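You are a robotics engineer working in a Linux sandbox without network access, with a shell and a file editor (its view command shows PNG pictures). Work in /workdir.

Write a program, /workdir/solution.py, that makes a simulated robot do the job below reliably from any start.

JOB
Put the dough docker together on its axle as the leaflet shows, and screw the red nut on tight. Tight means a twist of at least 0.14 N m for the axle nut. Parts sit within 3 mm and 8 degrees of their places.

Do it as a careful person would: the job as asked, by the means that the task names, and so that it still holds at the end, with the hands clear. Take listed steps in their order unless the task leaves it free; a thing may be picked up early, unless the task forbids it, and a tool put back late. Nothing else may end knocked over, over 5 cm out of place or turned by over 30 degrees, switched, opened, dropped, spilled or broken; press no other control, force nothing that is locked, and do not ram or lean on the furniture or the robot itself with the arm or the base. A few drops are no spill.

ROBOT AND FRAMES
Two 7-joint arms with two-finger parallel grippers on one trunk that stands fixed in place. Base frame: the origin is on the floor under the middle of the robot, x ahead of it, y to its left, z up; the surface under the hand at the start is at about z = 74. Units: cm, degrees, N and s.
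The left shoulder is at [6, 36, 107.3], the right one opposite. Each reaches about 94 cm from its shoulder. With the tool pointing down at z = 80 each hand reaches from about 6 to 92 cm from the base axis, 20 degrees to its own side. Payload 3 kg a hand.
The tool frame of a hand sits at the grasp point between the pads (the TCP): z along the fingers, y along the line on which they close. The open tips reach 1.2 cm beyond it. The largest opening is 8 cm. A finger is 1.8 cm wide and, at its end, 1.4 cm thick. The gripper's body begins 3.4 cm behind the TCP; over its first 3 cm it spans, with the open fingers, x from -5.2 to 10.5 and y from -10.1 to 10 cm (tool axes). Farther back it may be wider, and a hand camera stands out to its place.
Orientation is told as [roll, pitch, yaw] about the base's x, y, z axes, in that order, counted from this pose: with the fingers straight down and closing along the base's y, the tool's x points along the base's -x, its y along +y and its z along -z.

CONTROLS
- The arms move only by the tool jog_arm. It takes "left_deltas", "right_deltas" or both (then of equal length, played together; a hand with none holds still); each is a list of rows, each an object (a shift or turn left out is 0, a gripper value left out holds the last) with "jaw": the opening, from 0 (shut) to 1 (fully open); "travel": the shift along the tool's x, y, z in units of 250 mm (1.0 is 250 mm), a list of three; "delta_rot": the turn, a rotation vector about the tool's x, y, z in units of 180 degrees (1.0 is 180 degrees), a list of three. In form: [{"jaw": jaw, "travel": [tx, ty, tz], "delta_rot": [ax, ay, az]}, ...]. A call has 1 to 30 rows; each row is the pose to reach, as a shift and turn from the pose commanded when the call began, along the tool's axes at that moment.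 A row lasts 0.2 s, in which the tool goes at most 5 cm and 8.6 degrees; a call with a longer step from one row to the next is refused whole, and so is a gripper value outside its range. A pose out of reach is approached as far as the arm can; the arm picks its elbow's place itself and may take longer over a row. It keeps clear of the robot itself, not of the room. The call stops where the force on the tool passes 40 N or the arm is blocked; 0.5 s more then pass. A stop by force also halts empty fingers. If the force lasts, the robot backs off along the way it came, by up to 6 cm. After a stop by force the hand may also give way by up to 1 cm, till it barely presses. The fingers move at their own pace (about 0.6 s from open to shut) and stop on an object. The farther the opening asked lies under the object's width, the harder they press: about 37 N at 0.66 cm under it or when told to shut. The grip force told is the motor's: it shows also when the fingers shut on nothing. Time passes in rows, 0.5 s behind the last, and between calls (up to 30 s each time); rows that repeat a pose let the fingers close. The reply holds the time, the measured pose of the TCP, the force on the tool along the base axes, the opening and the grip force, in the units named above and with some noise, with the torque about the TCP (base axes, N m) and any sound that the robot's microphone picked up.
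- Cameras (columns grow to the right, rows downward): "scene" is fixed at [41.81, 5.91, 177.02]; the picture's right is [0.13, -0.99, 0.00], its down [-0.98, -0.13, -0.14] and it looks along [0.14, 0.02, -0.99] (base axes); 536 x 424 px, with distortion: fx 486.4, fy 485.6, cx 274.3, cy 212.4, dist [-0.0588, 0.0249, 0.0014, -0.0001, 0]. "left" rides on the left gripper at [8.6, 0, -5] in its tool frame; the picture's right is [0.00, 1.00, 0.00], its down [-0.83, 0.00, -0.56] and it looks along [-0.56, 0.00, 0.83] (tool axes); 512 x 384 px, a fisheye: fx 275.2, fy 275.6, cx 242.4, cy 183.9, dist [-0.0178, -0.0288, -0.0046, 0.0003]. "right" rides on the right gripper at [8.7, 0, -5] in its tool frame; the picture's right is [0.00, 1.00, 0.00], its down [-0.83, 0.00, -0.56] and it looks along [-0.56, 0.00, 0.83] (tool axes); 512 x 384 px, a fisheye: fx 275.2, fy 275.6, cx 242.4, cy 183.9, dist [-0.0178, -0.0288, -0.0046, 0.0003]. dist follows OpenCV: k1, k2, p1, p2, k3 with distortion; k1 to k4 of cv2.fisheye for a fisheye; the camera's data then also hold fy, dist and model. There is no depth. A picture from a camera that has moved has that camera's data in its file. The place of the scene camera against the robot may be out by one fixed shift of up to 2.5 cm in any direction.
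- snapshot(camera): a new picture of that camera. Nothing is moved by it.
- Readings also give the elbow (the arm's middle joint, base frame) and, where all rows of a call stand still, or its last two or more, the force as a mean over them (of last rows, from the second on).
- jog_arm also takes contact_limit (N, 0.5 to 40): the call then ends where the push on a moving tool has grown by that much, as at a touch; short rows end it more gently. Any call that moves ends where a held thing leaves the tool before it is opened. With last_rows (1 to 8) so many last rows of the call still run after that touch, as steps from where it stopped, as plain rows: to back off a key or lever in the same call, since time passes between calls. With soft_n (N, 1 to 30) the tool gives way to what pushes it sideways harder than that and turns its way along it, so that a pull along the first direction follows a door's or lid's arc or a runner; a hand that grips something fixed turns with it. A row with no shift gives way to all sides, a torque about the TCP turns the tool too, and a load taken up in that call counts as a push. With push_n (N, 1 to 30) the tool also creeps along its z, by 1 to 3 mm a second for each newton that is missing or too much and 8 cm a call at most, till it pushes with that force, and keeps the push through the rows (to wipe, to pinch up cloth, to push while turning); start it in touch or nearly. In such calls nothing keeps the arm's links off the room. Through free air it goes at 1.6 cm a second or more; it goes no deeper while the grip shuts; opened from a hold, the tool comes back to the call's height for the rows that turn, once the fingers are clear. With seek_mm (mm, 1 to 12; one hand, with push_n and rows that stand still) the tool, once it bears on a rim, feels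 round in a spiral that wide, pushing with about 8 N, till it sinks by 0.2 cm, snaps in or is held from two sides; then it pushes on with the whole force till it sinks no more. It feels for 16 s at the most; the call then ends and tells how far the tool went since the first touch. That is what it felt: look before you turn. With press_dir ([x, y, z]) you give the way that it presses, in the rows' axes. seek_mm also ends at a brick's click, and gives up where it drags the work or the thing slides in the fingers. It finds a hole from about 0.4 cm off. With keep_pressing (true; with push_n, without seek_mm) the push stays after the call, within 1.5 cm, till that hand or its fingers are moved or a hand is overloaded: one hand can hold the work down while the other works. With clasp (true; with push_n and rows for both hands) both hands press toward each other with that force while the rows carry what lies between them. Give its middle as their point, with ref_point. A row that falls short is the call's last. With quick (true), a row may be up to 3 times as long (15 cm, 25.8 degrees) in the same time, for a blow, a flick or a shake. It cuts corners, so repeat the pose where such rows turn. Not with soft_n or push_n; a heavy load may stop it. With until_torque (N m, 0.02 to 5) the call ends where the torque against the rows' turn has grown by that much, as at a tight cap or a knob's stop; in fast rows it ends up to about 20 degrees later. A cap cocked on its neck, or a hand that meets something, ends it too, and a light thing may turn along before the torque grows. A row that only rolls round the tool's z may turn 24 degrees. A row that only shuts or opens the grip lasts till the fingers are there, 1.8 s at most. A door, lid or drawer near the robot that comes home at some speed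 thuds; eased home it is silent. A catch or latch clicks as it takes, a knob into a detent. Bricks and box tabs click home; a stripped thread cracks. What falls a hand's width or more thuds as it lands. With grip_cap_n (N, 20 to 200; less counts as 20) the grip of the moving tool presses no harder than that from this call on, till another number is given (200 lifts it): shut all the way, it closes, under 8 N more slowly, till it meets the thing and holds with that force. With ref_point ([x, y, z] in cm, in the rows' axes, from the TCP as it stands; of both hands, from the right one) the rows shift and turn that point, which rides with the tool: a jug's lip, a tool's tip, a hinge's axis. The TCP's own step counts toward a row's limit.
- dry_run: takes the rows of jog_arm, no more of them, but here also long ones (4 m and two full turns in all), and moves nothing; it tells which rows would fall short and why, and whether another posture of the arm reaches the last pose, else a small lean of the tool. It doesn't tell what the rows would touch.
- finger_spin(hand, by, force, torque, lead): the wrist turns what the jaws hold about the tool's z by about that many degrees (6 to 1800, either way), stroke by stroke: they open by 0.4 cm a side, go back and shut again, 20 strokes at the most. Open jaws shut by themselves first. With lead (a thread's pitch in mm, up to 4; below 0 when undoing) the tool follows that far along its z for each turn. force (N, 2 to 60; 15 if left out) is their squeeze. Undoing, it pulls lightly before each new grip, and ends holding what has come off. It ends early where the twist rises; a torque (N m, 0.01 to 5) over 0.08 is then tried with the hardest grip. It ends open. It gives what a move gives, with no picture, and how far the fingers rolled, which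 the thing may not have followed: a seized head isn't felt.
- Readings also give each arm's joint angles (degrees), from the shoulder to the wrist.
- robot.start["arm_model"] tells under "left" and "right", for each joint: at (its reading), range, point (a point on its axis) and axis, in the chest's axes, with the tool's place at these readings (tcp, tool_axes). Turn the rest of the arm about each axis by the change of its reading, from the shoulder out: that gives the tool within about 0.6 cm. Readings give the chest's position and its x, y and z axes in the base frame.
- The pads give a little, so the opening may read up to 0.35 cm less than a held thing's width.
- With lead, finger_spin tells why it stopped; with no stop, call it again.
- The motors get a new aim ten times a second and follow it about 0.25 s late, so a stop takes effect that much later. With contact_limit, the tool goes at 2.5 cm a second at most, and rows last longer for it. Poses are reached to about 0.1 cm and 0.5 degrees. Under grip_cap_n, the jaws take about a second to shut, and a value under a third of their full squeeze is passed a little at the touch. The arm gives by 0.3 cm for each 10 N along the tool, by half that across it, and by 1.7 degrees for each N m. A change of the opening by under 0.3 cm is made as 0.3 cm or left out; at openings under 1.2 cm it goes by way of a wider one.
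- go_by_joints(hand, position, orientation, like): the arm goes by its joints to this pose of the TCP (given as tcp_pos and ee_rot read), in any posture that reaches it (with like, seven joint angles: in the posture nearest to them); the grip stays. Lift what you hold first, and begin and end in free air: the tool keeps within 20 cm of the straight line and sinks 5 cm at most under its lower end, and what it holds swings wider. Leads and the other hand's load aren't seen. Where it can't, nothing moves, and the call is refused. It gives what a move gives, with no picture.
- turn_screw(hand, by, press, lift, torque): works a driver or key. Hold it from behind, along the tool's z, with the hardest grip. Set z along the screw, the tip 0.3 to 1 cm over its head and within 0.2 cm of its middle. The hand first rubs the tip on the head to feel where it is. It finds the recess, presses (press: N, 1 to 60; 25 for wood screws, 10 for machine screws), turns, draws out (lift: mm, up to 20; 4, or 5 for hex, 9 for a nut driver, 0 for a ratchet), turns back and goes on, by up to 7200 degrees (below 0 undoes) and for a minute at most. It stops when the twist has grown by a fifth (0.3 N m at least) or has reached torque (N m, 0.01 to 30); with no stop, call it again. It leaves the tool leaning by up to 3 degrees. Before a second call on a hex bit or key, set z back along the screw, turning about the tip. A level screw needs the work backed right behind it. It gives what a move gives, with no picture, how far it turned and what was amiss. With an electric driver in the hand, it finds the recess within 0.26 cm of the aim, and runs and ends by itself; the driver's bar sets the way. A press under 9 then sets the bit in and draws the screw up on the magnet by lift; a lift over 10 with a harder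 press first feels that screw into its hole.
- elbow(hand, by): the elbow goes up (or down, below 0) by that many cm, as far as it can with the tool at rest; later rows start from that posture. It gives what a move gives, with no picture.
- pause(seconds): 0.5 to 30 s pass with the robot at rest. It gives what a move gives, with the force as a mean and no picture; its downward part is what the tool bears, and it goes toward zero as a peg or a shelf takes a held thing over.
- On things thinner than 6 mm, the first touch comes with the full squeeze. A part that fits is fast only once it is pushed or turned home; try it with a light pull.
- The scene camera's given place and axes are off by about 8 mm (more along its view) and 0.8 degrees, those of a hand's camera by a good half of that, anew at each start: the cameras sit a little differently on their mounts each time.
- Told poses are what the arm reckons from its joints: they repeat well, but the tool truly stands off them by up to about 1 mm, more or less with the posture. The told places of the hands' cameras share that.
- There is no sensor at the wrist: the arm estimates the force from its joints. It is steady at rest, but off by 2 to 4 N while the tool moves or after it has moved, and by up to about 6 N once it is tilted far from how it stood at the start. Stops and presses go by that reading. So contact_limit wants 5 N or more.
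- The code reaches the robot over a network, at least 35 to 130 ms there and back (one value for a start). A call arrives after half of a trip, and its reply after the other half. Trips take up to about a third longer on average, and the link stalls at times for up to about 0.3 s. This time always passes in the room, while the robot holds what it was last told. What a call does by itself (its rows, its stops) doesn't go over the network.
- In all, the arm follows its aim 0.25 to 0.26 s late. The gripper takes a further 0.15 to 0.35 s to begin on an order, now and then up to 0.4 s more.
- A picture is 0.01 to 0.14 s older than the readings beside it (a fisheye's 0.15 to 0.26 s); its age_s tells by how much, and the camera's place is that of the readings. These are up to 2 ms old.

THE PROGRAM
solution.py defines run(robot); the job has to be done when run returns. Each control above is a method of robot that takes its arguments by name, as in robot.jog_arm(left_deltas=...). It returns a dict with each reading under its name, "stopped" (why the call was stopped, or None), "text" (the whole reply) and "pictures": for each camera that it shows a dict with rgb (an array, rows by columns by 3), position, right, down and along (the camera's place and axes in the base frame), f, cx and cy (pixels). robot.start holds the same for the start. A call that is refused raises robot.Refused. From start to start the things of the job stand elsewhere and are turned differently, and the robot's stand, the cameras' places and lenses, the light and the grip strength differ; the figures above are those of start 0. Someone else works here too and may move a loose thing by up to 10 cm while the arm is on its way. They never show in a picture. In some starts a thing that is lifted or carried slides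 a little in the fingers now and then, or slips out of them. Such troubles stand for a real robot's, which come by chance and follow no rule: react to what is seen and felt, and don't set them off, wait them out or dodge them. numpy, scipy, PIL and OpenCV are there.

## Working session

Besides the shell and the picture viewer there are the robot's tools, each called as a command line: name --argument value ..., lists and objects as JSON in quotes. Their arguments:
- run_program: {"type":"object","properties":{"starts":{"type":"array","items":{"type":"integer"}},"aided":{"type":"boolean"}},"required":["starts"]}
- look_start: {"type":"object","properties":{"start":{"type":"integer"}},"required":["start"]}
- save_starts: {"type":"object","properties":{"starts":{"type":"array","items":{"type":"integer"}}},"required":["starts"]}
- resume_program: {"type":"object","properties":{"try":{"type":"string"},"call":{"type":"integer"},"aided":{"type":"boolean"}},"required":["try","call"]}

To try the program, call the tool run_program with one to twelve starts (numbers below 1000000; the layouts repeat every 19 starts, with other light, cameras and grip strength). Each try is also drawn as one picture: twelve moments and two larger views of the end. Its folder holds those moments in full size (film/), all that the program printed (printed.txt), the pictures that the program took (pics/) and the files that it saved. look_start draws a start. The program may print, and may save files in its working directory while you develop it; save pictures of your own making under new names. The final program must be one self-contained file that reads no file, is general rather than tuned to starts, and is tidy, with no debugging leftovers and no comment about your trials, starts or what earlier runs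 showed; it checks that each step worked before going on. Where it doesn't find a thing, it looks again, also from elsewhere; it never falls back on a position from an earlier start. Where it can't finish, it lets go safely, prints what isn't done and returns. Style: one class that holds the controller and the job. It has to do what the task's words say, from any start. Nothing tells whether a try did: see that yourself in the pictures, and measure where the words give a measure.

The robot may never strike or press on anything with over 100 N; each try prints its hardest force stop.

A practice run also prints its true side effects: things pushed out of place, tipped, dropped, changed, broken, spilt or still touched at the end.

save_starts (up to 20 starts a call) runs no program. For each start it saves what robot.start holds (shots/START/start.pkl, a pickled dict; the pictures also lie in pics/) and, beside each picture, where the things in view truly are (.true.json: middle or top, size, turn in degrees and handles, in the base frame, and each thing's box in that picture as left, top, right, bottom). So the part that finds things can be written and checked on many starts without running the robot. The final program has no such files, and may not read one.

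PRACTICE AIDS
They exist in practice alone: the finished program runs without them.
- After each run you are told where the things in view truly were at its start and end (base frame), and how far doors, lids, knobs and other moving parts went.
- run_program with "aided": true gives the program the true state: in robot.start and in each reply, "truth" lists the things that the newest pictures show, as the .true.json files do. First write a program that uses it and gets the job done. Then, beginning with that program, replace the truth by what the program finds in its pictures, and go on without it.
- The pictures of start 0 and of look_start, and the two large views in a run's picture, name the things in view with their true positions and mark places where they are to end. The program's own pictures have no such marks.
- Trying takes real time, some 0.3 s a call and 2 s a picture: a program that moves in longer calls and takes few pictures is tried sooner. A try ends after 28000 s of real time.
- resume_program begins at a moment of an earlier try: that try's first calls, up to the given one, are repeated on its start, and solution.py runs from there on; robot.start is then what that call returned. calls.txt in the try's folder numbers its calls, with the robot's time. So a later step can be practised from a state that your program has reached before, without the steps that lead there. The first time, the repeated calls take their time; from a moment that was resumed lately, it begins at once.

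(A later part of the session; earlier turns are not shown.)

```bash
cd /workdir && ls && ls dev && cat mk.sh && sed -n 1,480p dev/main.py
```

```text
dev
mk.sh
pics
runs
shots
solution.py
start0
sum.sh
tmp
base.py
base2.py
ctl.py
data.py
debug.py
ds.py
ed.py
elb.py
main.py
main_v1.py
main_v2.py
miss.py
show.py
slips.py
sum.py
t1.py
t10.py
t11.py
t12.py
t13.py
t14.py
t15.py
t16.py
t17.py
t18.py
t19.py
t2.py
t20.py
t21.py
t22.py
t23.py
t24.py
t25.py
t3.py
t4.py
t5.py
t6.py
t7.py
t8.py
t9.py
vis.py
vis0.py
vis2.py
vis3.py
x1.py
x2.py
x3.py
#!/bin/sh
cd /workdir; cat dev/main.py dev/debug.py > solution.py; python -c "import solution" && echo built
"""Assembles the dough docker on its axle and screws the red nut on tight.

Lengths are in cm and in the base frame. A hand pose is (x, y, z, yaw, tilt): the tilt turns the
hand about the line on which its fingers close, camera side up.
"""
from collections import namedtuple
from types import SimpleNamespace as Record

import cv2
import numpy as np
from scipy import ndimage
from scipy.optimize import least_squares
from scipy.spatial.transform import Rotation

# The job
ORDER = ['disc'] + ['wheel', 'spacer'] * 4 + ['wheel', 'disc', 'nut']
# Outer and body radius, height of the body's underside and top, bore radius, width in the fingers,
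# mix of colours that shows it best, misfit allowed in a picture, and the leans at which it can rest.
Shape = namedtuple('Shape', 'radius body under height bore width channel misfit leans')
SHAPES = {
    'disc': Shape(1.65, 1.65, 0, 0.8, 0.45, 3.25, (1, 1, 1), .34, ()),
    'wheel': Shape(2.5, 1.48, 0, 1.2, 0.47, 4.75, (1, 1, 1), .5, ()),
    'spacer': Shape(0.9, 0.93, 0, 1.0, 0.45, 1.75, (-1, 1, 0), .25, (0, 90)),
    'nut': Shape(1.35, 1.35, 0.55, 1.7, 0, 2.65, (1, -1, 0), .15, (0, 35, 90, 180)),
}
BOSS_RADIUS = 0.65
TABLE = 74.0
AXLE_FOOT, THREAD_FOOT, AXLE_TIP = TABLE + 2.55, TABLE + 14.1, TABLE + 15.4
AXLE_RADIUS = 0.39
THREAD_PITCH_MM = 1.0
TIGHT_TORQUE = 0.22
# Blocks of the stand and frame: from and to (along the handle, from the axle), half width, height.
STAND_BLOCKS = [(-3.5, 16.6, 3.5, 2.2), (3.3, 5.2, 2.5, 6.2), (3.5, 16.1, 1.3, 9.6), (11.4, 13.9, 2.75, 9.3)]
LEAFLET_WIDTH, LEAFLET_DEPTH, LEAFLET_HEIGHT = 42.0, 19.3, 26.5
WALL_BEHIND, WALL_BESIDE = 40.0, 49.5

# The robot
SIDE = {'left': 1, 'right': -1}
UPPER_ARM, FOREARM, WRIST_OFFSET, WRIST_TO_TCP = 32.66, 39.27, 8.8, 20.7
PALM_DEPTH, TIP_LENGTH, TIP_HALF_WIDTH = 3.4, 1.2, 0.9
CAMERA_IN_TOOL = np.array([8.6, 0, -5])
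FINGER_ROW = 245
TILTS = np.arange(-35, 46, 5)
# Poses for the left hand; the right hand takes their mirror images.
PARK = (53, 35, 112, 0, 0)
SURVEY = [(52, 22, 102, 0, 18), (68, 14, 102, 0, 12), (74, 24, 102, 0, -5), (68, 26, 102, -80, 15)]

# The map of the table
CELL = 0.2
CORNER = np.array([20.0, -65.0])
GRID = np.stack(np.mgrid[:475, :650], -1) * CELL + CORNER


def at_height(xy, z):
    z = np.broadcast_to(z, np.shape(xy)[:-1])
    return np.concatenate([xy, z[..., None]], -1)


def length(vectors):
    return np.linalg.norm(vectors, axis=-1)


def unit(vectors):
    return vectors / length(vectors)[..., None]


def heading(degrees):
    return np.stack([np.cos(np.radians(degrees)), np.sin(np.radians(degrees))], -1)


def lattice(*axes):
    return np.stack(np.meshgrid(*axes, indexing='ij'), -1).reshape(-1, len(axes)).astype(float)


# ---------------------------------------------------------------- hand cameras

def make_view(hand, picture, mount):
    """A picture with its camera; mount is the camera's shift and turn from where it is told to be."""
    axes = np.column_stack([picture['right'], picture['down'], picture['along']])
    told = Record(hand=hand, rgb=picture['rgb'], lens=picture['dist'], told_eye=np.array(picture['position']),
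                  told_axes=axes, focal=np.array([picture['f'], picture['fy']]),
                  middle=np.array([picture['cx'], picture['cy']]),
                  white=np.median(picture['rgb'][10:FINGER_ROW:8, 100:400:8], (0, 1)) + 1)
    return remount(told, mount)


def remount(view, mount):
    view.eye = view.told_eye + view.told_axes @ mount[:3]
    view.axes = view.told_axes @ Rotation.from_rotvec(mount[3:]).as_matrix()
    return view


def lens_stretch(view, angle):
    return np.polyval([*view.lens[::-1], 1], np.minimum(angle, 1.2) ** 2)


def project(view, points):
    local = (points - view.eye) @ view.axes
    off_axis = np.hypot(local[..., :1], local[..., 1:2]) + 1e-9
    angle = np.arctan2(off_axis, local[..., 2:])
    return view.middle + view.focal * local[..., :2] / off_axis * angle * lens_stretch(view, angle)


def rays(view, pixels):
    flat = (pixels - view.middle) / view.focal
    angle = radius = np.hypot(flat[..., :1], flat[..., 1:]) + 1e-9
    for _ in range(6):
        angle = radius / lens_stretch(view, angle)
    return np.concatenate([flat / radius * np.sin(angle), np.cos(angle)], -1) @ view.axes.T


def in_frame(view, pixels, margin=1):
    return ((pixels > margin).all(-1) & (pixels[..., 1] < FINGER_ROW - margin)
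            & (length(pixels - view.middle) < 245 - margin))


def tint_at(view, pixels):
    """Log colour at a 2D array of pixels, relative to the table's usual colour."""
    colour = cv2.remap(np.float32(view.rgb), np.float32(pixels), None, cv2.INTER_LINEAR)
    return np.log((colour + 8) / np.float32(view.white + 8))


def from_above(view, z):
    """The picture redrawn on GRID as if all things lay at height z, and where it is valid."""
    pixels = project(view, at_height(GRID, z))
    return tint_at(view, pixels), in_frame(view, pixels) & (length(GRID - view.eye[:2]) < 1.6 * (view.eye[2] - z))


# ---------------------------------------------------------------- finding the parts

def ring_mean(image, inner, outer, weight=np.ones_like):
    x, y = np.mgrid[-16:17, -16:17] * CELL
    ring = np.clip(np.minimum(np.hypot(x, y) - inner, outer - np.hypot(x, y)) / CELL + .5, 0, 1)
    return cv2.filter2D(image, -1, np.float32(ring * weight(np.arctan2(y, x)) / ring.sum()))


def colour_cues(tint):
    """How much each colour looks like a spacer, the nut or an end disc, from 0 to 1."""
    redness = tint @ np.float32([1, -2, 1])
    darkness = -tint.mean(-1) - 1.5 * abs(tint[..., 0] - tint[..., 2]) - abs(redness)
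    return {'spacer': np.clip(-redness / .5, 0, 1), 'nut': np.clip(redness / .6, 0, 1),
            'disc': np.clip(darkness / .35, 0, 1)}


def likely_parts(view):
    """Spots of a part's colour and size, and rings of twelve pins."""
    tint, valid = from_above(view, TABLE + .7)
    nearest = ndimage.distance_transform_edt(~valid[::2, ::2], return_distances=False, return_indices=True)
    table = cv2.medianBlur(np.uint8(np.clip(tint[::2, ::2][tuple(nearest)] * 80 + 160.5, 0, 255)), 35)
    tint = (tint - (cv2.resize(np.float32(table), valid.shape[::-1]) - 160) / 80) * valid[..., None]
    scores = {}
    for kind, cue in colour_cues(tint).items():
        shape = SHAPES[kind]
        scores[kind] = ring_mean(cue, shape.bore - .1, shape.body) - ring_mean(cue, shape.body + .4, shape.body + 1)
    light = tint.mean(-1)
    pins = (ring_mean(light, 1.7, 2.4, lambda angle: np.cos(12 * angle))
            + 1j * ring_mean(light, 1.7, 2.4, lambda angle: np.sin(12 * angle)))
    variance = ring_mean(light ** 2, 1.7, 2.4) - ring_mean(light, 1.7, 2.4) ** 2
    scores['wheel'] = 1.8 * abs(pins) / np.sqrt(abs(variance) + .001)
    return [Record(kind=kind, foot=at_height(GRID[i, j], TABLE), spin=np.angle(pins[i, j]) / 12)
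            for kind, score in scores.items()
            for i, j in np.argwhere(valid & (score > .55) & (score == ndimage.maximum_filter(score, 11)))]


def part_layers(shape, origin, slope, blur, spin, scale):
    """Soft masks of a part's surfaces for rays that pass origin + slope * height (x + iy, from its foot)."""
    def inside(depth):
        return .5 + .5 * np.tanh(depth / blur)

    top, bottom = origin + slope * (shape.height - .04), origin + slope * (shape.under + .04)
    share = (top.conj() * (top - bottom)).real / (abs(top - bottom) ** 2 + 1e-9)
    face = inside(shape.body * scale - abs(top))
    whole = inside(shape.body * scale - abs(top + (bottom - top) * np.clip(share, 0, 1)))
    ground = 1 - whole
    layers = [face, whole - face, ground, ground * origin.real, ground * origin.imag]
    if sum(shape.channel):
        shadow = np.exp(-np.maximum(abs(origin) - shape.body, 0) / .6)
        layers.append(ground * shadow)
    if shape.bore:
        mouth = inside(shape.bore - abs(top))
        layers += [mouth, mouth * inside(shape.bore - abs(bottom))]
    if shape.radius > shape.body:
        level = origin + slope * shape.height / 2
        off_pin = abs(level) * abs((np.angle(level) - spin + np.pi / 12) % (np.pi / 6) - np.pi / 12)
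        crown = inside(shape.radius - abs(level)) * inside(abs(level) - shape.body) * (1 - face)
        layers += [crown, crown * inside(.24 - .12 * (abs(level) - shape.body) - off_pin)]
    return np.column_stack(layers)


def match_shape(view, guess, margin, least_blur, sizing):
    """Matches the part's shape to the picture; None if it is not wholly in view."""
    shape = SHAPES[guess.kind]
    middle = guess.foot + [0, 0, shape.height / 2]
    pixel_size = length(middle - view.eye) / view.focal[0]
    span = int(1.3 * (shape.radius + .9) / pixel_size)
    steps = np.arange(-span, span + 1, 1 + span // 48)
    pixels = lattice(steps, steps) + project(view, middle).round()
    ray = rays(view, pixels)
    slope = (ray[:, 0] + 1j * ray[:, 1]) / ray[:, 2]
    origin = complex(*(view.eye - guess.foot)[:2]) + slope * (guess.foot[2] - view.eye[2])
    passes = np.minimum(abs(origin + slope * shape.under), abs(origin + slope * shape.height))
    near = passes < shape.radius + margin + 2 * pixel_size
    between_fingers = (abs(pixels - [view.middle[0], FINGER_ROW]) < [38, 70]).all(-1)
    used = near & (in_frame(view, pixels) | between_fingers)
    if used.sum() < max(.85 * near.sum(), 30):
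        return None
    seen = view.rgb[tuple(pixels[used, ::-1].astype(int).T)] @ (shape.channel / view.white)

    def errors(x):
        layers = part_layers(shape, origin[used] - complex(*x[:2]), slope[used], max(1.4 * pixel_size, least_blur),
                             guess.spin + x[2], 1 + sizing * x[3])
        shades = np.linalg.solve(layers.T @ layers + 1e-3 * np.eye(layers.shape[1]), layers.T @ seen)
        return np.r_[(layers @ shades - seen) / (seen.std() + 1e-6), x[2:]]

    best = least_squares(errors, np.zeros(4), method='lm', xtol=1e-2, ftol=1e-3, max_nfev=60)
    foot = guess.foot + [*best.x[:2], 0]
    return Record(kind=guess.kind, foot=foot, spin=guess.spin + best.x[2], lean=0, toward=0, view=view,
                  pixel=project(view, foot + [0, 0, .7 * shape.height]),
                  misfit=best.fun.std(), oversize=best.x[3], contrast=seen.std())


def fit_part(view, guess):
    """The part's exact place; it is sure if it matches one that lies flat and free. None if it is no such part."""
    rough = match_shape(view, guess, .6, .2, False)
    part = rough and match_shape(view, rough, .3, 0, True)
    if not part or part.misfit > .7 or not -.4 < part.oversize < .2:
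        return None
    part.sure = part.misfit < SHAPES[part.kind].misfit and -.05 < part.oversize < .06
    if not part.sure:
        part.foot, part.spin = guess.foot, guess.spin
    return part


def sightings(view, expected=()):
    """The parts that a picture shows; it is searched all over, and closely where parts are expected."""
    seen = [part for part in (fit_part(view, guess) for guess in likely_parts(view)) if part]
    for guess in expected:
        if not any(length(part.foot - guess.foot) < 1 for part in seen):
            part = fit_part(view, guess)
            if part and part.sure and length(part.foot - guess.foot) < 1:
                seen.append(part)
    return seen


def find_lie(views, part):
    """Enters where and how a spacer or nut rests, if its outlines in several pictures agree on that."""
    shape, ways, outlines = SHAPES[part.kind], heading(np.arange(0, 360, 15)), []
    for view in views:
        pixels = np.stack(np.mgrid[-45:45:.5, -45:45:.5], -1) + project(view, part.foot + [0, 0, .8])
        blobs = ndimage.label(colour_cues(tint_at(view, pixels))[part.kind] > .5)[0]
        blob = blobs == np.bincount(blobs[70:110, 70:110].ravel(), minlength=2)[1:].argmax() + 1
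        if blob.any():
            outlines.append((view, (pixels[blob] @ ways.T).max(0)))
    if len(outlines) < 2:
        return
    rings = np.concatenate([at_height(radius * ways, z - (shape.under + shape.height) / 2) for radius, z in
                            [(shape.radius, shape.under), (shape.radius, shape.height), (BOSS_RADIUS, 0)]])
    fits = []
    for lean, toward in lattice(shape.leans, range(0, 360, 10)):
        body = Rotation.from_euler('yz', [lean, toward], degrees=True).apply(rings)
        body += part.foot - [0, 0, body[:, 2].min()]

        def errors(x):
            return np.ravel([(project(view, body + [*x[:2], 0]) @ ways.T).max(0) + np.tanh(x[2]) - outline
                             for view, outline in outlines])

        fit = least_squares(errors, np.zeros(3), method='lm', xtol=1e-2, ftol=1e-2)
        fits.append((np.sqrt(np.mean(fit.fun ** 2)), lean, toward, *fit.x[:2]))
    misfit, lean, toward, *shift = min(fits)
    if misfit < 1.5:
        part.foot, part.lean, part.toward, part.sure = part.foot + [*shift, 0], lean, toward, lean == 0


def calibrate(seen, mount):
    """The camera mount with which all sightings of each part agree best. Moves the sightings to suit."""
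    seen = sorted(seen, key=lambda part: length(part.foot - part.view.eye))
    for gate in (1.8, .5):
        groups = []
        for part in seen:
            same = [group for group in groups
                    if group[0].kind == part.kind and length(group[0].foot - part.foot) < gate]
            if same:
                same[0].append(part)
            else:
                groups.append([part])
        groups = [group for group in groups if len(group) > 1]
        if len(groups) < 3:
            break

        def errors(x):
            for view in {id(part.view): part.view for part in seen}.values():
                remount(view, x[:6])
            misses = [project(part.view, at_height(xy, TABLE + .7 * SHAPES[part.kind].height)) - part.pixel
                      for xy, group in zip(x[6:].reshape(-1, 2), groups) for part in group]
            return np.r_[np.ravel(misses), x[:3] / 2, x[3:6] / .04]

        first = np.r_[mount, np.ravel([group[0].foot[:2] for group in groups])]
        mount = least_squares(errors, first, loss='soft_l1', f_scale=.3, x_scale='jac', ftol=1e-4).x[:6]
        for part in seen:
            ray, eye = rays(remount(part.view, mount), part.pixel), part.view.eye
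            part.foot[:2] = (eye + ray * (TABLE + .7 * SHAPES[part.kind].height - eye[2]) / ray[2])[:2]
    return mount


# ---------------------------------------------------------------- finding the fixed things

def agreed_map(views, z, cue):
    """A map of cue(tint) at height z that most of the views bear out."""
    layers = []
    for view in views:
        tint, valid = from_above(view, z)
        layers.append(np.where(ndimage.binary_erosion(valid, iterations=4), cue(tint), np.inf))
    layers = np.sort(layers, 0)
    count = np.isfinite(layers).sum(0)
    return np.float32(np.where(count > 1, np.take_along_axis(layers, count[None] // 3, 0)[0], 0))


def best_box(image, size, margin, angles):
    """Score, middle and turn of the box (its size along y and x when unturned) that stands out most."""
    inner = np.round(np.array(size) / CELL / 2).astype(int) * 2 + 1
    outer = inner + 2 * round(margin / CELL)
    found = []
    for angle in angles:
        turn = cv2.getRotationMatrix2D((image.shape[1] / 2, image.shape[0] / 2), -float(angle), 1)
        turned = cv2.warpAffine(image, turn, image.shape[::-1])
        inside, all_round = (cv2.boxFilter(turned, -1, box.tolist(), normalize=False) for box in (inner, outer))
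        _, score, _, place = cv2.minMaxLoc(2 * inside - all_round)
        found.append((score / inner.prod(), (cv2.invertAffineTransform(turn) @ [*place, 1])[::-1] * CELL + CORNER, angle))
    return max(found, key=lambda box: box[0])


def find_stand(views):
    """The axle's rough place and the way the handle points, from the wooden base and handle."""
    def wood(tint):
        return np.clip((tint[..., 0] - tint[..., 2]) / .2, 0, 1)

    start, end, half_width, height = STAND_BLOCKS[0]
    base, size = agreed_map(views, TABLE + height, wood), (end - start, 2 * half_width)
    angle = best_box(base, size, 2, range(0, 180, 4))[2]
    score, middle, angle = best_box(base, size, 2, range(angle - 3, angle + 4))
    if score < .5:
        return None
    handle = agreed_map(views, TABLE + 8.5, lambda tint: wood(tint) * np.clip(1 + tint[..., 0] / .3, 0, 1))
    way = max((heading(angle + 90), heading(angle - 90)),
              key=lambda way: handle[length(GRID - middle - 5 * way) < 4].sum())
    return middle - way * (start + end) / 2, way


def find_leaflet(views, axle):
    """The leaflet as a sloping solid, from the straight foot of its bright face behind the stand."""
    def brightens(tint):
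        return np.clip((np.roll(tint, -3, 0) - np.roll(tint, 1, 0)).mean(-1) / .2, 0, 1)

    behind = (abs(GRID - axle - [22, 0]) < [13, 45]).all(-1)
    edges = agreed_map(views, TABLE + .5, brightens) * behind
    score, middle, angle = best_box(edges, (LEAFLET_WIDTH, .6), .4, range(-20, 21))
    if score < .2:
        return []
    return [solid(middle + heading(angle) * LEAFLET_DEPTH / 2, TABLE + LEAFLET_HEIGHT / 2 + .5, way=heading(angle),
                  half=(LEAFLET_DEPTH / 2, LEAFLET_WIDTH / 2 + .5), rise=LEAFLET_HEIGHT / LEAFLET_DEPTH)]


def find_clutter(views):
    """Map cells with an outline of anything that stands on the table."""
    def contrast(tint):
        return length(cv2.morphologyEx(tint, cv2.MORPH_GRADIENT, np.ones((4, 4))))

    return ndimage.binary_opening(agreed_map(views, TABLE + .8, contrast) > .4)


def find_axle(views, axle):
    """The place where the shaft's two side edges show best in all views."""
    offsets, heights = np.arange(-200, 201) / 100, np.linspace(THREAD_FOOT - 6, THREAD_FOOT - .3, 40)
    shifts = lattice(offsets[80:-80], offsets[80:-80])
    for _ in range(2):
        score = 0
        for view in views:
            across = unit(axle - view.eye[:2])[::-1] * [-1, 1]
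            strip = at_height(np.broadcast_to(axle + offsets[:, None] * across, (40, 401, 2)), heights[:, None])
            change = ndimage.gaussian_filter(tint_at(view, project(view, strip)), (1.5, 4, 0), order=(0, 1, 0))
            edge = np.sqrt(length(change)).mean(0)
            score += sum(np.interp(shifts @ across + side * AXLE_RADIUS, offsets, edge) for side in (-1, 1))
        axle = axle + shifts[score.argmax()]
    return axle


# ---------------------------------------------------------------- room for the hand

def solid(middle, top, radius=0.0, half=(0, 0), way=(1, 0), rise=0.0):
    """An upright rounded box that stands on the table; its top may rise along its way."""
    return Record(middle=np.array(middle[:2]), top=top, radius=radius, half=half, way=np.array(way), rise=rise)


def distance_to(solids, points):
    nearest = np.full(points.shape[:-1], np.inf)
    for box in solids:
        offset = points[..., :2] - box.middle
        along, across = offset @ box.way, offset @ [-box.way[1], box.way[0]]
        within = np.clip(along, -box.half[0], box.half[0])
        beside = np.hypot(along - within, np.maximum(abs(across) - box.half[1], 0)) - box.radius
        above = (points[..., 2] - box.top - box.rise * within) / np.hypot(1, box.rise)
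        nearest = np.minimum(nearest, np.hypot(np.maximum(beside, 0), np.maximum(above, 0)))
    return nearest


def tool_axes(yaw, tilt, roll=0.0):
    angles = np.stack(np.broadcast_arrays(roll, tilt, yaw), -1)
    return Rotation.from_euler('xyz', angles, degrees=True).as_matrix() * [-1, 1, -1]


def hand_outline(opening):
    """Points on the fingers, palm, cable plug, camera and flange, in the tool frame."""
    fingers = np.r_[lattice([-.9, 0, .9], opening / 2 + np.array([0, .7, 1.4]), [TIP_LENGTH, 0]),
                    lattice([-1.1, 1.1], opening / 2 + np.array([0, 1.3, 2.6]), [-1.8])]
    across = np.linspace(-10.4, 10.4, 22)
    camera = [(x, y, z) for x, z in [(3, -8), (4.5, -8), (6, -7.4), (7.5, -6), (9, -5), (10.3, -5.6), (11.2, -8)]
              for y in (-1.6, -.5, .5, 1.6)]
    flange = [at_height(radius * heading(np.arange(0, 360, 12)), z) for radius, z in [(4, -10.3), (5.3, -11.6), (5.3, -14)]]
    return np.concatenate([fingers, fingers * [1, -1, 1], lattice(np.linspace(-2, 2, 5), across, [-PALM_DEPTH]),
                           lattice([-2.6, 2.6], across, [-8]), lattice([-3, -4.1, -5.2], [-2, -1, 0, 1, 2], [-4.5, -7]),
                           camera, *flange])


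def arm_posture(shoulder, poses):
    """Spare reach, wrist bend, wrist roll and the middles of the joints' housings for an elbow-up arm."""
    side, down = np.sign(shoulder[1]), tool_axes(poses[:, 3], poses[:, 4])[..., 2]
    head = poses[:, :3] - WRIST_TO_TCP * down
    back = shoulder - head
    wrist = head + WRIST_OFFSET * unit(back - down * (back * down).sum(-1, keepdims=True))
    span, out = length(wrist - shoulder), unit((wrist - shoulder) * [1, 1, 0])
    at_wrist = np.arccos(np.clip((FOREARM ** 2 + span ** 2 - UPPER_ARM ** 2) / (2 * FOREARM * span), -1, 1))
    pitch = np.arcsin((shoulder[2] - wrist[:, 2]) / span) + at_wrist
    bend = np.degrees(np.arctan2(-down[:, 2], (down * out).sum(-1)) - pitch)
    roll = side * (poses[:, 3] - np.degrees(np.arctan2(out[:, 1], out[:, 0])))
    inward = side * np.cross(out, [0, 0, 1])
    up_arm = np.sin(pitch)[:, None] * [0, 0, 1] - np.cos(pitch)[:, None] * out
    housings = np.stack([head] + [wrist + up * up_arm + aside * inward
                                  for up, aside in [(0, 0), (0, 7), (10, 6), (10, 0), (FOREARM, -6.5)]], 1)
    return UPPER_ARM + FOREARM - span, bend, roll, housings


def mirrored(hand, pose):
    return np.array(pose, float) * [1, SIDE[hand], 1, SIDE[hand], 1]


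def grip_height(tilt):
    """Height of the TCP over a part's foot with which the fingertips just clear what it stands on."""
    return .25 + TIP_LENGTH * np.cos(np.radians(tilt)) + TIP_HALF_WIDTH * abs(np.sin(np.radians(tilt)))


def best_release(part, yaw, tilt):
    """For each grasp, the tilt at which to let the part go so that it stands best, and the cost of that."""
    lean, turn = np.radians(part.lean), np.radians(TILTS - tilt[:, None])
    ahead = np.sin(lean) * np.cos(np.radians(part.toward - yaw))[:, None]
    up = np.cos(lean) * np.cos(turn) - ahead * np.sin(turn)
    costs = np.degrees(np.arccos(np.clip(up if part.kind == 'nut' else abs(up), -1, 1))) / 8 + abs(TILTS) / 200
    return TILTS[costs.argmin(1)], costs.min(1)


def open_width(kind):
    return SHAPES[kind].width + 1.5


class DockerAssembly:
    """Moves the arms, keeps a map of the table and does the job."""

    def __init__(self, robot):
        self.robot = robot
        self.reading = robot.start
        self.pose, self.axes = {}, {}
        for hand in SIDE:
            self.take_pose_from_reading(hand)
        self.shoulder = {hand: np.add(robot.start['chest position'], robot.start['arm_model'][hand]['point'][0])
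                         for hand in SIDE}
        self.mount = {hand: np.zeros(6) for hand in SIDE}
        self.axle = {}
        self.failed = {hand: [] for hand in SIDE}
        self.parts, self.fixed = [], []
        self.clutter = np.zeros(GRID.shape[:2], bool)
        self.stack = None
```

```bash
cd /workdir && sed -n 480,1000p dev/main.py
```

```text
        self.stack = None
        self.astray = None
        self.done = 0

    # ------------------------------------------------------------ moving

    def take_pose_from_reading(self, hand):
        x, y, z = self.reading[f'{hand}_tcp_pos']
        roll, tilt, yaw = self.reading[f'{hand}_ee_rot']
        wound = SIDE[hand] * self.reading[f'{hand}_joint angles'][6]
        self.pose[hand] = np.array([x, y, z, yaw + 360 * round((wound - yaw) / 360), tilt])
        self.axes[hand] = tool_axes(yaw, tilt, roll)

    def jog(self, hand, rows, **options):
        self.reading = self.robot.jog_arm(**{f'{hand}_deltas': rows}, **options)
        return not self.reading['stopped']

    def move(self, hand, goal, step=4.5, **options):
        """Goes straight to a pose; False if the hand was stopped or fell short."""
        gap = goal - self.pose[hand]
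        if length(gap) < .01:
            return True
        count = int(np.ceil(max(length(gap[:3]) / step, length(gap[3:]) / 7.5, 1)))
        path = np.linspace(self.pose[hand], goal, count + 1)[1:]
        for poses in np.array_split(path, np.ceil(count / 30)):
            axes, start = self.axes[hand], self.pose[hand][:3]
            rows = [{'travel': ((pose[:3] - start) @ axes / 25).tolist(),
                     'delta_rot': (Rotation.from_matrix(axes.T @ tool_axes(*pose[3:])).as_rotvec() / np.pi).tolist()}
                    for pose in poses]
            went = self.jog(hand, rows, **options)
            self.take_pose_from_reading(hand)
            miss = self.pose[hand] - poses[-1]
            if not went or length(miss[:3]) > 1 or length(miss[3:]) > 3:
                return False
            if length(miss[:3]) < .2 and length(miss[3:]) < .8:
                self.pose[hand], self.axes[hand] = poses[-1], tool_axes(*poses[-1, 3:])
        return True

    def move_to_height(self, hand, z, **options):
        return self.move(hand, np.r_[self.pose[hand][:2], z, self.pose[hand][3:]], **options)

    def lower(self, hand, z, limit=8):
        """Goes down gently to z or to a touch; returns how far above z it ends."""
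        if self.pose[hand][2] < z + 2 or self.move_to_height(hand, z + 2, step=.8, contact_limit=limit):
            self.move_to_height(hand, z, step=.2, contact_limit=limit)
        return self.pose[hand][2] - z

    def set_fingers(self, hand, opening):
        self.jog(hand, [{'jaw': min(opening / 8, 1)}])
        if self.reading['stopped']:
            self.take_pose_from_reading(hand)

    def width(self, hand):
        return self.reading[f'{hand}_grip_width']

    def holds(self, hand):
        return self.width(hand) > .6 and self.reading[f'{hand}_grip_force'] > 8

    def straighten(self, hand):
        """Brings the elbow back over the line from shoulder to hand, from which every turn makes it drift."""
        joints, pose = self.reading[f'{hand}_joint angles'], self.pose[hand]
        if abs(joints[2]) > 8 + abs(pose[4]) / 2:
            roll = arm_posture(self.shoulder[hand], pose[None])[2][0]
            like = np.array([roll - SIDE[hand] * pose[3], joints[1], 0, joints[3], 0, joints[5], roll])
            try:
                self.reading = self.robot.go_by_joints(hand=hand, position=pose[:3].tolist(), like=like.tolist(),
                                                       orientation=[0, float(pose[4]), float((pose[3] + 180) % 360 - 180)])
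            except self.robot.Refused:
                self.reading = self.robot.elbow(hand=hand, by=10)
            self.take_pose_from_reading(hand)

    def cross(self, hand, goal, lowest):
        """Goes over to the goal's place and turn, as low as all that is in the way allows."""
        path, worth = np.linspace(self.pose[hand], goal, 25), {}
        for z in np.arange(lowest, max(lowest, 104) + .1, 1.5):
            path[:, 2] = z
            room = min(self.clearance(hand, path, 8).min(), self.room_at(path[:, :3]).min() - 2.5, 2.5)
            overreach = max(.3 - arm_posture(self.shoulder[hand], path)[0].min(), 0)
            worth[z] = room - 5 * overreach - z / 20
            if room == 2.5:
                break
        z = max(worth, key=worth.get)
        arrived = self.move_to_height(hand, z) and self.move(hand, np.r_[goal[:2], z, goal[3:]])
        self.straighten(hand)
        return arrived

    def travel(self, hand, goal):
        """Goes to a pose; larger turns are made where the arm has room and reach to spare."""
        start, shoulder = self.pose[hand], self.shoulder[hand][:2]
        shift, turn = length((goal - start)[:2]), length((goal - start)[3:])
        legs = [(goal, max(start[2], goal[2]))] if shift > 1.5 or turn > 10 else []
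        if shift > 12 or turn > 25:
            midway = (start + goal)[:2] / 2 - shoulder
            inward = np.clip(-SIDE[hand] * np.degrees(np.arctan2(midway[1], midway[0])), 18, 45)
            midway = shoulder + np.clip(length(midway), 52, 66) * heading(-SIDE[hand] * inward)
            legs = [(np.r_[midway, start[2:4], 0], start[2]), (np.r_[midway, goal[2:4], 0], min(start[2], goal[2])),
                    (goal, min(goal[2], max(start[2], 100)))]
        return all(self.cross(hand, *leg) for leg in legs) and self.move(hand, goal)

    def park(self, hand):
        pose = mirrored(hand, PARK)
        return length(self.pose[hand] - pose) < 2 or self.travel(hand, pose) or self.travel(hand, pose)

    def make_way_for(self, hand):
        if not self.park('right' if hand == 'left' else 'left'):
            raise RuntimeError('an arm is stuck')

    # ------------------------------------------------------------ looking

    def look(self, hand):
        self.reading = self.robot.pause(seconds=.5)
        return make_view(hand, self.robot.snapshot(camera=hand)['pictures'][hand], self.mount[hand])

    def look_from(self, hand, poses):
        return [self.look(hand) for pose in poses if self.travel(hand, pose)]

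    def survey(self):
        """Calibrates the cameras and finds the stand, the leaflet, the axle and the parts."""
        views, seen = [], []
        for shift in ([0] * 5, [-8, -6, 3, 20, 0]):
            for hand in SIDE:
                self.set_fingers(hand, 8)
                new = self.look_from(hand, [mirrored(hand, np.add(pose, shift)) for pose in SURVEY])
                self.park(hand)
                views += new
                seen += [part for view in new for part in sightings(view) if part.sure]
                self.recalibrate(hand, views, seen)
            stand = find_stand(views)
            if stand:
                break
        else:
            raise RuntimeError('the stand with the axle was not found')
        axle, way = stand
        self.stack = solid(axle, AXLE_FOOT, SHAPES['wheel'].radius)
        leaflet = find_leaflet(views, axle)
        walls = [solid(axle + middle, 200, half=half) for middle, half in
                 [((WALL_BEHIND + 50, 0), (50, 100)), ((0, WALL_BESIDE + 50), (100, 50))]]
        self.fixed = [solid(axle, AXLE_TIP, 1)] + leaflet + walls

        for hand in SIDE:
            over_axle = np.array([np.r_[axle, AXLE_TIP + 4, SIDE[hand] * yaw, 0] for yaw in (0, -45, -90, -180)])
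            if arm_posture(self.shoulder[hand], over_axle)[0].min() > 2:
                self.make_way_for(hand)
                new = self.look_from(hand, over_axle)
                views += new
                seen += [part for view in new for part in sightings(view) if part.sure]
                self.recalibrate(hand, views, seen)
                if len(new) == len(over_axle):
                    axle = self.axle[hand] = find_axle(new, axle)
        if not self.axle:
            raise RuntimeError('no hand can get over the axle')

        self.stack.middle = axle
        blocks = [solid(axle + way * (start + end) / 2, TABLE + height, half=((end - start) / 2, half_width), way=way)
                  for start, end, half_width, height in STAND_BLOCKS]
        self.fixed = [solid(axle, AXLE_TIP, AXLE_RADIUS), self.stack] + blocks + leaflet + walls
        floor = at_height(GRID, TABLE)
        self.clutter = find_clutter(views) & (distance_to(blocks, floor) > 8) & (distance_to(leaflet, floor) > 3)
        for view in views:
            self.update_parts(view, [part for part in seen if part.view is view])

    def recalibrate(self, hand, views, seen):
        self.mount[hand] = calibrate([part for part in seen if part.view.hand == hand], self.mount[hand])
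        for view in views:
            remount(view, self.mount[view.hand])

    def hidden(self, eyes, points, margin):
        """Whether a fixed thing comes within margin of each line of sight."""
        sight_lines = np.linspace(points, eyes, 60)
        return distance_to(self.fixed, sight_lines).min(0) <= margin

    def update_parts(self, view, seen):
        """Enters what a picture shows in the map, and strikes out parts that are plainly gone."""
        seen = [part for part in seen if not self.hidden(view.eye, part.foot + [0, 0, .8], 0 if part.sure else .4)
                and (part.sure or part.kind == self.astray and self.to_clutter(part.foot) > 1.5)]
        kept = []
        for old in self.parts:
            radius = SHAPES[old.kind].radius
            if any(length(new.foot - old.foot) < radius for new in seen):
                continue
            in_plain_view = (in_frame(view, project(view, old.foot), 300 * (radius + 1) / length(old.foot - view.eye))
                             and not self.hidden(view.eye, old.foot, radius))
            old.trust -= in_plain_view
            if old.trust >= 0:
                kept.append(old)
        for new in seen:
            same = [old for old in self.parts if old.kind == new.kind and length(new.foot - old.foot) < 1]
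            new.trust = 2 if same else 1
            if new.sure:
                self.clutter &= length(GRID - new.foot[:2]) > SHAPES[new.kind].radius + 2
        self.parts = kept + seen

    def forget(self, gone):
        self.parts = [part for part in self.parts if part is not gone]

    def look_for_parts(self, hand):
        view = self.look(hand)
        self.update_parts(view, sightings(view, self.parts))
        return view

    def known(self, kind):
        return [part for part in self.parts if part.kind == kind]

    def needed(self, kind):
        return ORDER[self.done:].count(kind)

    def search(self, kind, attempt):
        """Looks over the table again, from other places each time, till no part of this kind is missing."""
        self.astray, axle = kind, self.stack.middle
        shift = np.array([(0, 0, 0, 0, 0), (-8, -8, -4, 30, 0), (-4, 6, -2, -60, 0)][attempt % 3])
        for hand in sorted(SIDE, key=lambda hand: self.pose[hand][2]):
            self.make_way_for(hand)
            self.set_fingers(hand, 8)
            poses = [np.r_[axle - [4, 0], 100, SIDE[hand] * yaw, 15] for yaw in (0, -150) if hand in self.axle]
            for pose in poses + [mirrored(hand, pose + shift) for pose in SURVEY]:
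                if self.travel(hand, pose):
                    self.look_for_parts(hand)
                    if sum(part.sure for part in self.known(kind)) >= self.needed(kind) and self.plan(kind):
                        return

    # ------------------------------------------------------------ planning

    def obstacles(self, but=None):
        return self.fixed + [solid(part.foot, part.foot[2] + SHAPES[part.kind].height, SHAPES[part.kind].radius)
                             for part in self.parts if part is not but]

    def to_clutter(self, points):
        """Distance from points to the things that are not known; they are taken to be 7 cm high."""
        beside = cv2.distanceTransform(np.uint8(~self.clutter), cv2.DIST_L2, 5) * CELL
        cells = np.clip((points[..., :2] - CORNER) / CELL, 0, np.array(beside.shape) - 1).astype(int)
        return np.hypot(beside[cells[..., 0], cells[..., 1]], np.maximum(points[..., 2] - TABLE - 7, 0))

    def room_at(self, points, but=None):
        return np.minimum(self.to_clutter(points), distance_to(self.obstacles(but), points))

    def clearance(self, hand, poses, opening, but=None):
        outline = hand_outline(opening)
        points = poses[:, None, :3] + outline @ tool_axes(poses[:, 3], poses[:, 4]).transpose(0, 2, 1)
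        housings = arm_posture(self.shoulder[hand], poses)[3]
        over_table = points[:, outline[:, 2] <= -PALM_DEPTH, 2].min(1) - TABLE
        return np.min([self.room_at(points, but).min(1), over_table, distance_to(self.fixed, housings).min(1) - 5.2], 0)

    def pose_costs(self, hand, poses, opening, but=None):
        """How awkward each pose at the table is; infinite where the arm can't take it."""
        spare, bend, roll, _ = arm_posture(self.shoulder[hand], poses)
        from_other_hand = length(poses[:, :2] - mirrored(hand, PARK)[:2] * [1, -1])
        usable = (spare > .25) & (bend > 5) & (-195 < roll) & (roll < 100) & (from_other_hand > 26)
        room = np.zeros(len(poses))
        if usable.any():
            room[usable] = self.clearance(hand, poses[usable], opening, but)
        way_there = poses - self.pose[hand]
        costs = (4 * np.maximum(1.6 - room, 0) ** 2 + 2 * np.maximum(1.3 - spare, 0) + np.maximum(25 - bend, 0) / 20
                 + abs(poses[:, 4]) / 20 + abs(roll + 10) / 400
                 + np.minimum(length(way_there[:, :2]) / 20 + length(way_there[:, 3:]) / 40, .5))
        return np.where(room > .25, costs, np.inf)

    def grasp_for(self, part, hand, upright):
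        """The best way for a hand to grip a part: upright and centred, or else in any way."""
        wheel = part.kind == 'wheel'
        between_pins = wheel * (np.degrees(part.spin) % 30 + 15)
        if upright:
            yaw, tilt, off_centre = lattice(between_pins + np.arange(-270, 241, 30 if wheel else 10), [0], [0]).T
        else:
            yaw, tilt, off_centre = lattice(between_pins + np.arange(-270, 241, 10), TILTS, np.linspace(-.9, .9, 5)).T
        xy = part.foot[:2] + (off_centre + .25 * np.sin(np.radians(tilt)))[:, None] * heading(yaw)
        poses = np.column_stack([xy, TABLE + grip_height(tilt), yaw, tilt])
        eyes = poses[:, :3] + tool_axes(yaw, tilt) @ CAMERA_IN_TOOL + [0, 0, 8]
        release, costs = best_release(part, yaw, tilt)
        costs += (self.pose_costs(hand, poses, open_width(part.kind), part) + 3 * abs(off_centre)
                  + wheel * abs(np.sin(np.radians(yaw - between_pins) * 6)) / 2
                  + 5 * self.hidden(eyes, np.broadcast_to(part.foot, eyes.shape), .8 * SHAPES[part.kind].radius))
        for failed in self.failed[hand]:
            costs += 2 * (length((poses - failed) / [3, 3, 3, 35, 15]) < 1)
        best, direct = costs.argmin(), upright and part.sure and hand in self.axle
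        return Record(part=part, hand=hand, pose=poses[best], release=release[best], direct=direct,
                      cost=costs[best] + 3 * (not direct) - 6 * (not part.sure) + (2 - part.trust) / 4)

    def best_grasp(self, parts, hands):
        """A direct grasp can take the part straight to the axle. Parts that lie askew are put right first."""
        options = []
        for upright in (True, False):
            options += [self.grasp_for(part, hand, upright) for part in parts for hand in hands]
            best = min(options, key=lambda grasp: grasp.cost, default=None)
            if best and (best.direct and best.cost < 4 or not upright and np.isfinite(best.cost)):
                return best
        return None

    def plan(self, kind):
        return self.best_grasp(self.known(kind), SIDE)

    # ------------------------------------------------------------ handling

    def approach(self, kind):
        """Brings a hand over a part of this kind, as seen in a close picture; returns the grasp or None."""
        view = None
        for _ in range(5):
            grasp = self.plan(kind)
            if not grasp:
                break
            hand, off = grasp.hand, grasp.pose - self.pose[grasp.hand]
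            if grasp.part.view is view and view.hand == hand and length(off[:2]) < 1.5 and length(off[3:]) < 10:
                return grasp
            self.make_way_for(hand)
            self.set_fingers(hand, open_width(kind))
            if self.travel(hand, grasp.pose + [0, 0, 8, 0, 0]):
                view = self.look_for_parts(hand)
                if not any(part is grasp.part for part in self.parts):
                    continue
                self.forget(grasp.part)
            self.failed[hand].append(grasp.pose)
        return None

    def examine(self, grasp):
        """Looks from several sides at a part that may have tumbled, and plans the grasp anew."""
        hand, part = grasp.hand, grasp.part
        poses = np.array([np.r_[part.foot[:2] - 6 * heading(yaw), AXLE_TIP + 4, yaw, 0]
                          for yaw in SIDE[hand] * np.array([30, -60, -150])])
        views = [part.view] + self.look_from(hand, poses[np.isfinite(self.pose_costs(hand, poses, 8))])
        find_lie([view for view in views if not self.hidden(view.eye, part.foot, SHAPES[part.kind].radius)], part)
        return self.best_grasp([part], [hand])

    def pick(self, grasp):
        """Grips the part and lifts it; the grasp stays direct only if it felt as expected."""
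        hand, pose, hover = grasp.hand, grasp.pose, grasp.pose + [0, 0, 8, 0, 0]
        if self.travel(hand, hover):
            short = self.lower(hand, pose[2])
            if short < 1.4:
                self.set_fingers(hand, 0)
                self.forget(grasp.part)
                grasp.direct &= short < .3 and abs(self.width(hand) - SHAPES[grasp.part.kind].width) < .25
            self.move_to_height(hand, hover[2])
        if not self.holds(hand):
            self.failed[hand].append(pose)
        return self.holds(hand)

    def set_down(self, hand, tilt):
        """Puts the held part on a clear spot from which a hand can take it upright."""
        spots = self.stack.middle + lattice(np.arange(-24, 9, 2), np.arange(-26, 27, 2))
        room = np.minimum(self.room_at(at_height(spots, TABLE)), 8)
        stretch = np.min([abs(length(spots - self.shoulder[other][:2]) - 62) for other in self.axle], 0)
        worth = room - np.maximum(stretch - 8, 0) - length(spots - self.pose[hand][:2]) / 25
        index, yaw = lattice(np.argsort(-worth)[:60], range(-210, 211, 30)).astype(int).T
        poses = np.column_stack(np.broadcast_arrays(*spots[index].T, TABLE + grip_height(tilt), yaw, tilt))
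        opening = self.width(hand) + 1.5
        costs = self.pose_costs(hand, poses, opening) - worth[index]
        for best in np.argsort(costs)[:12:4]:
            pose = poses[best]
            if self.holds(hand) and np.isfinite(costs[best]) and self.travel(hand, pose + [0, 0, 8, 0, 0]):
                self.lower(hand, pose[2])
                self.set_fingers(hand, opening)
                self.cross(hand, np.r_[pose[:4], 0], pose[2] + 12)
        if self.holds(hand):
            raise RuntimeError('a part could not be set down')

    def seat_height(self):
        return AXLE_FOOT + sum(SHAPES[kind].height for kind in ORDER[:self.done])

    def over_axle(self, hand):
        return np.r_[self.axle[hand], AXLE_TIP + 4, 0, 0]

    def feel_for_axle(self, hand):
        """Feels round with the held part till its hole takes the axle; returns how far it sank."""
        start = self.pose[hand][2]
        self.jog(hand, [{}] * 6, push_n=8, seek_mm=5)
        self.take_pose_from_reading(hand)
        self.move(hand, np.r_[self.axle[hand], self.pose[hand][2], 0, 0], step=.2)
        return start - self.pose[hand][2]

    def thread_on(self, hand, kind):
        """Lowers the held part onto the shaft and lets it go; False if the hole was not found."""
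        goal = max(self.seat_height() + grip_height(0) + .1, AXLE_TIP - PALM_DEPTH + .6)
        if self.lower(hand, goal, 15) > .4 and self.holds(hand):
            self.feel_for_axle(hand)
            if self.lower(hand, goal, 15) > .4:
                return False
        self.set_fingers(hand, open_width(kind))
        return True

    def spin(self, hand, by):
        """Turns the nut; returns how far, and whether it was stopped by the twist."""
        self.move(hand, np.r_[self.axle[hand], self.seat_height() + 2, self.pose[hand][3], 0])
        self.reading = self.robot.finger_spin(hand=hand, by=by, force=15, torque=TIGHT_TORQUE, lead=THREAD_PITCH_MM)
        self.take_pose_from_reading(hand)
        return self.reading['fingers rolled'], 'rose to the torque' in self.reading['text']

    def screw_on(self, hand):
        """Sets the held nut on the axle and turns it till it is tight; False if that failed."""
        on_tip = AXLE_TIP + grip_height(0)
        self.lower(hand, on_tip - 1, 6)
        if self.feel_for_axle(hand) < .25 and self.pose[hand][2] > on_tip - .35:
            return False
        self.set_fingers(hand, SHAPES['nut'].width + 1)
        tight = False
        for _ in range(8):
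            turned, stopped = self.spin(hand, 720)
            tight = stopped and turned < 60
            if tight or self.width(hand) < 1:
                break
        self.set_fingers(hand, open_width('nut'))
        return tight

    def top_score(self, hand, kind):
        """How much the top of the stack looks like a part of this kind that lies in its place."""
        view, shape = self.look(hand), SHAPES[kind]
        toward = np.degrees(np.arctan2(*(view.eye[:2] - self.axle[hand])[::-1]))
        face = np.linspace(shape.bore + .15, shape.body - .15, 6)[:, None, None] * heading(toward + np.arange(-40, 41, 10))
        cues = colour_cues(tint_at(view, project(view, at_height(self.axle[hand] + face, self.seat_height() + shape.height))))
        cues['wheel'] = 1 - np.max(list(cues.values()), 0)
        return cues[kind].mean()

    def on_top(self, hand, kind):
        return any(self.travel(hand, self.over_axle(hand) - [0, 0, 0, SIDE[hand] * yaw, 0])
                   and self.top_score(hand, kind) > .6 for yaw in (0, 60))

    def fit_on(self, hand, kind):
        """Fits the part that is held over the axle; True if it is then seen in its place."""
        fitted = self.screw_on(hand) if kind == 'nut' else self.thread_on(hand, kind)
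        self.move_to_height(hand, AXLE_TIP + 4)
        return fitted and self.on_top(hand, kind)

    def regain(self, hand, kind):
        """Deals with a part that slipped out, if it landed on the axle: it may hang on the tip or be in its place."""
        self.set_fingers(hand, open_width(kind))
        if self.travel(hand, self.over_axle(hand)) and self.lower(hand, AXLE_TIP + .6) < 1:
            self.set_fingers(hand, SHAPES[kind].width - .7)
            if self.holds(hand):
                return self.fit_on(hand, kind)
        self.set_fingers(hand, open_width(kind))
        return kind != 'nut' and self.on_top(hand, kind)

    def put_on(self, hand, kind):
        if self.travel(hand, self.over_axle(hand)) and self.holds(hand) and self.fit_on(hand, kind):
            return True
        return not self.holds(hand) and self.regain(hand, kind)

    def add_part(self, kind):
        self.astray = None
        for attempt in range(14):
            if len(self.known(kind)) < self.needed(kind) or not self.plan(kind):
                self.search(kind, attempt)
            grasp = self.approach(kind)
            if grasp and self.astray and SHAPES[kind].leans:
                grasp = self.examine(grasp)
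            picked = grasp and self.pick(grasp)
            if picked and grasp.direct and self.put_on(grasp.hand, kind):
                return
            if not picked or grasp.direct:
                self.astray = kind
            if grasp:
                if self.holds(grasp.hand):
                    self.set_down(grasp.hand, grasp.release)
                self.set_fingers(grasp.hand, open_width(kind))
                self.look_for_parts(grasp.hand)
        raise RuntimeError(f'the {kind} could not be put on the axle')

    def run(self):
        try:
            self.survey()
            for kind in ORDER:
                self.add_part(kind)
                self.stack.top = self.seat_height() + SHAPES[kind].height
                self.done += 1
        except (RuntimeError, self.robot.Refused) as trouble:
            print(f'Stopped: {trouble}. Not done: {", ".join(ORDER[self.done:])}.')
        for hand in SIDE:
            self.park(hand)


def run(robot):
    DockerAssembly(robot).run()
```

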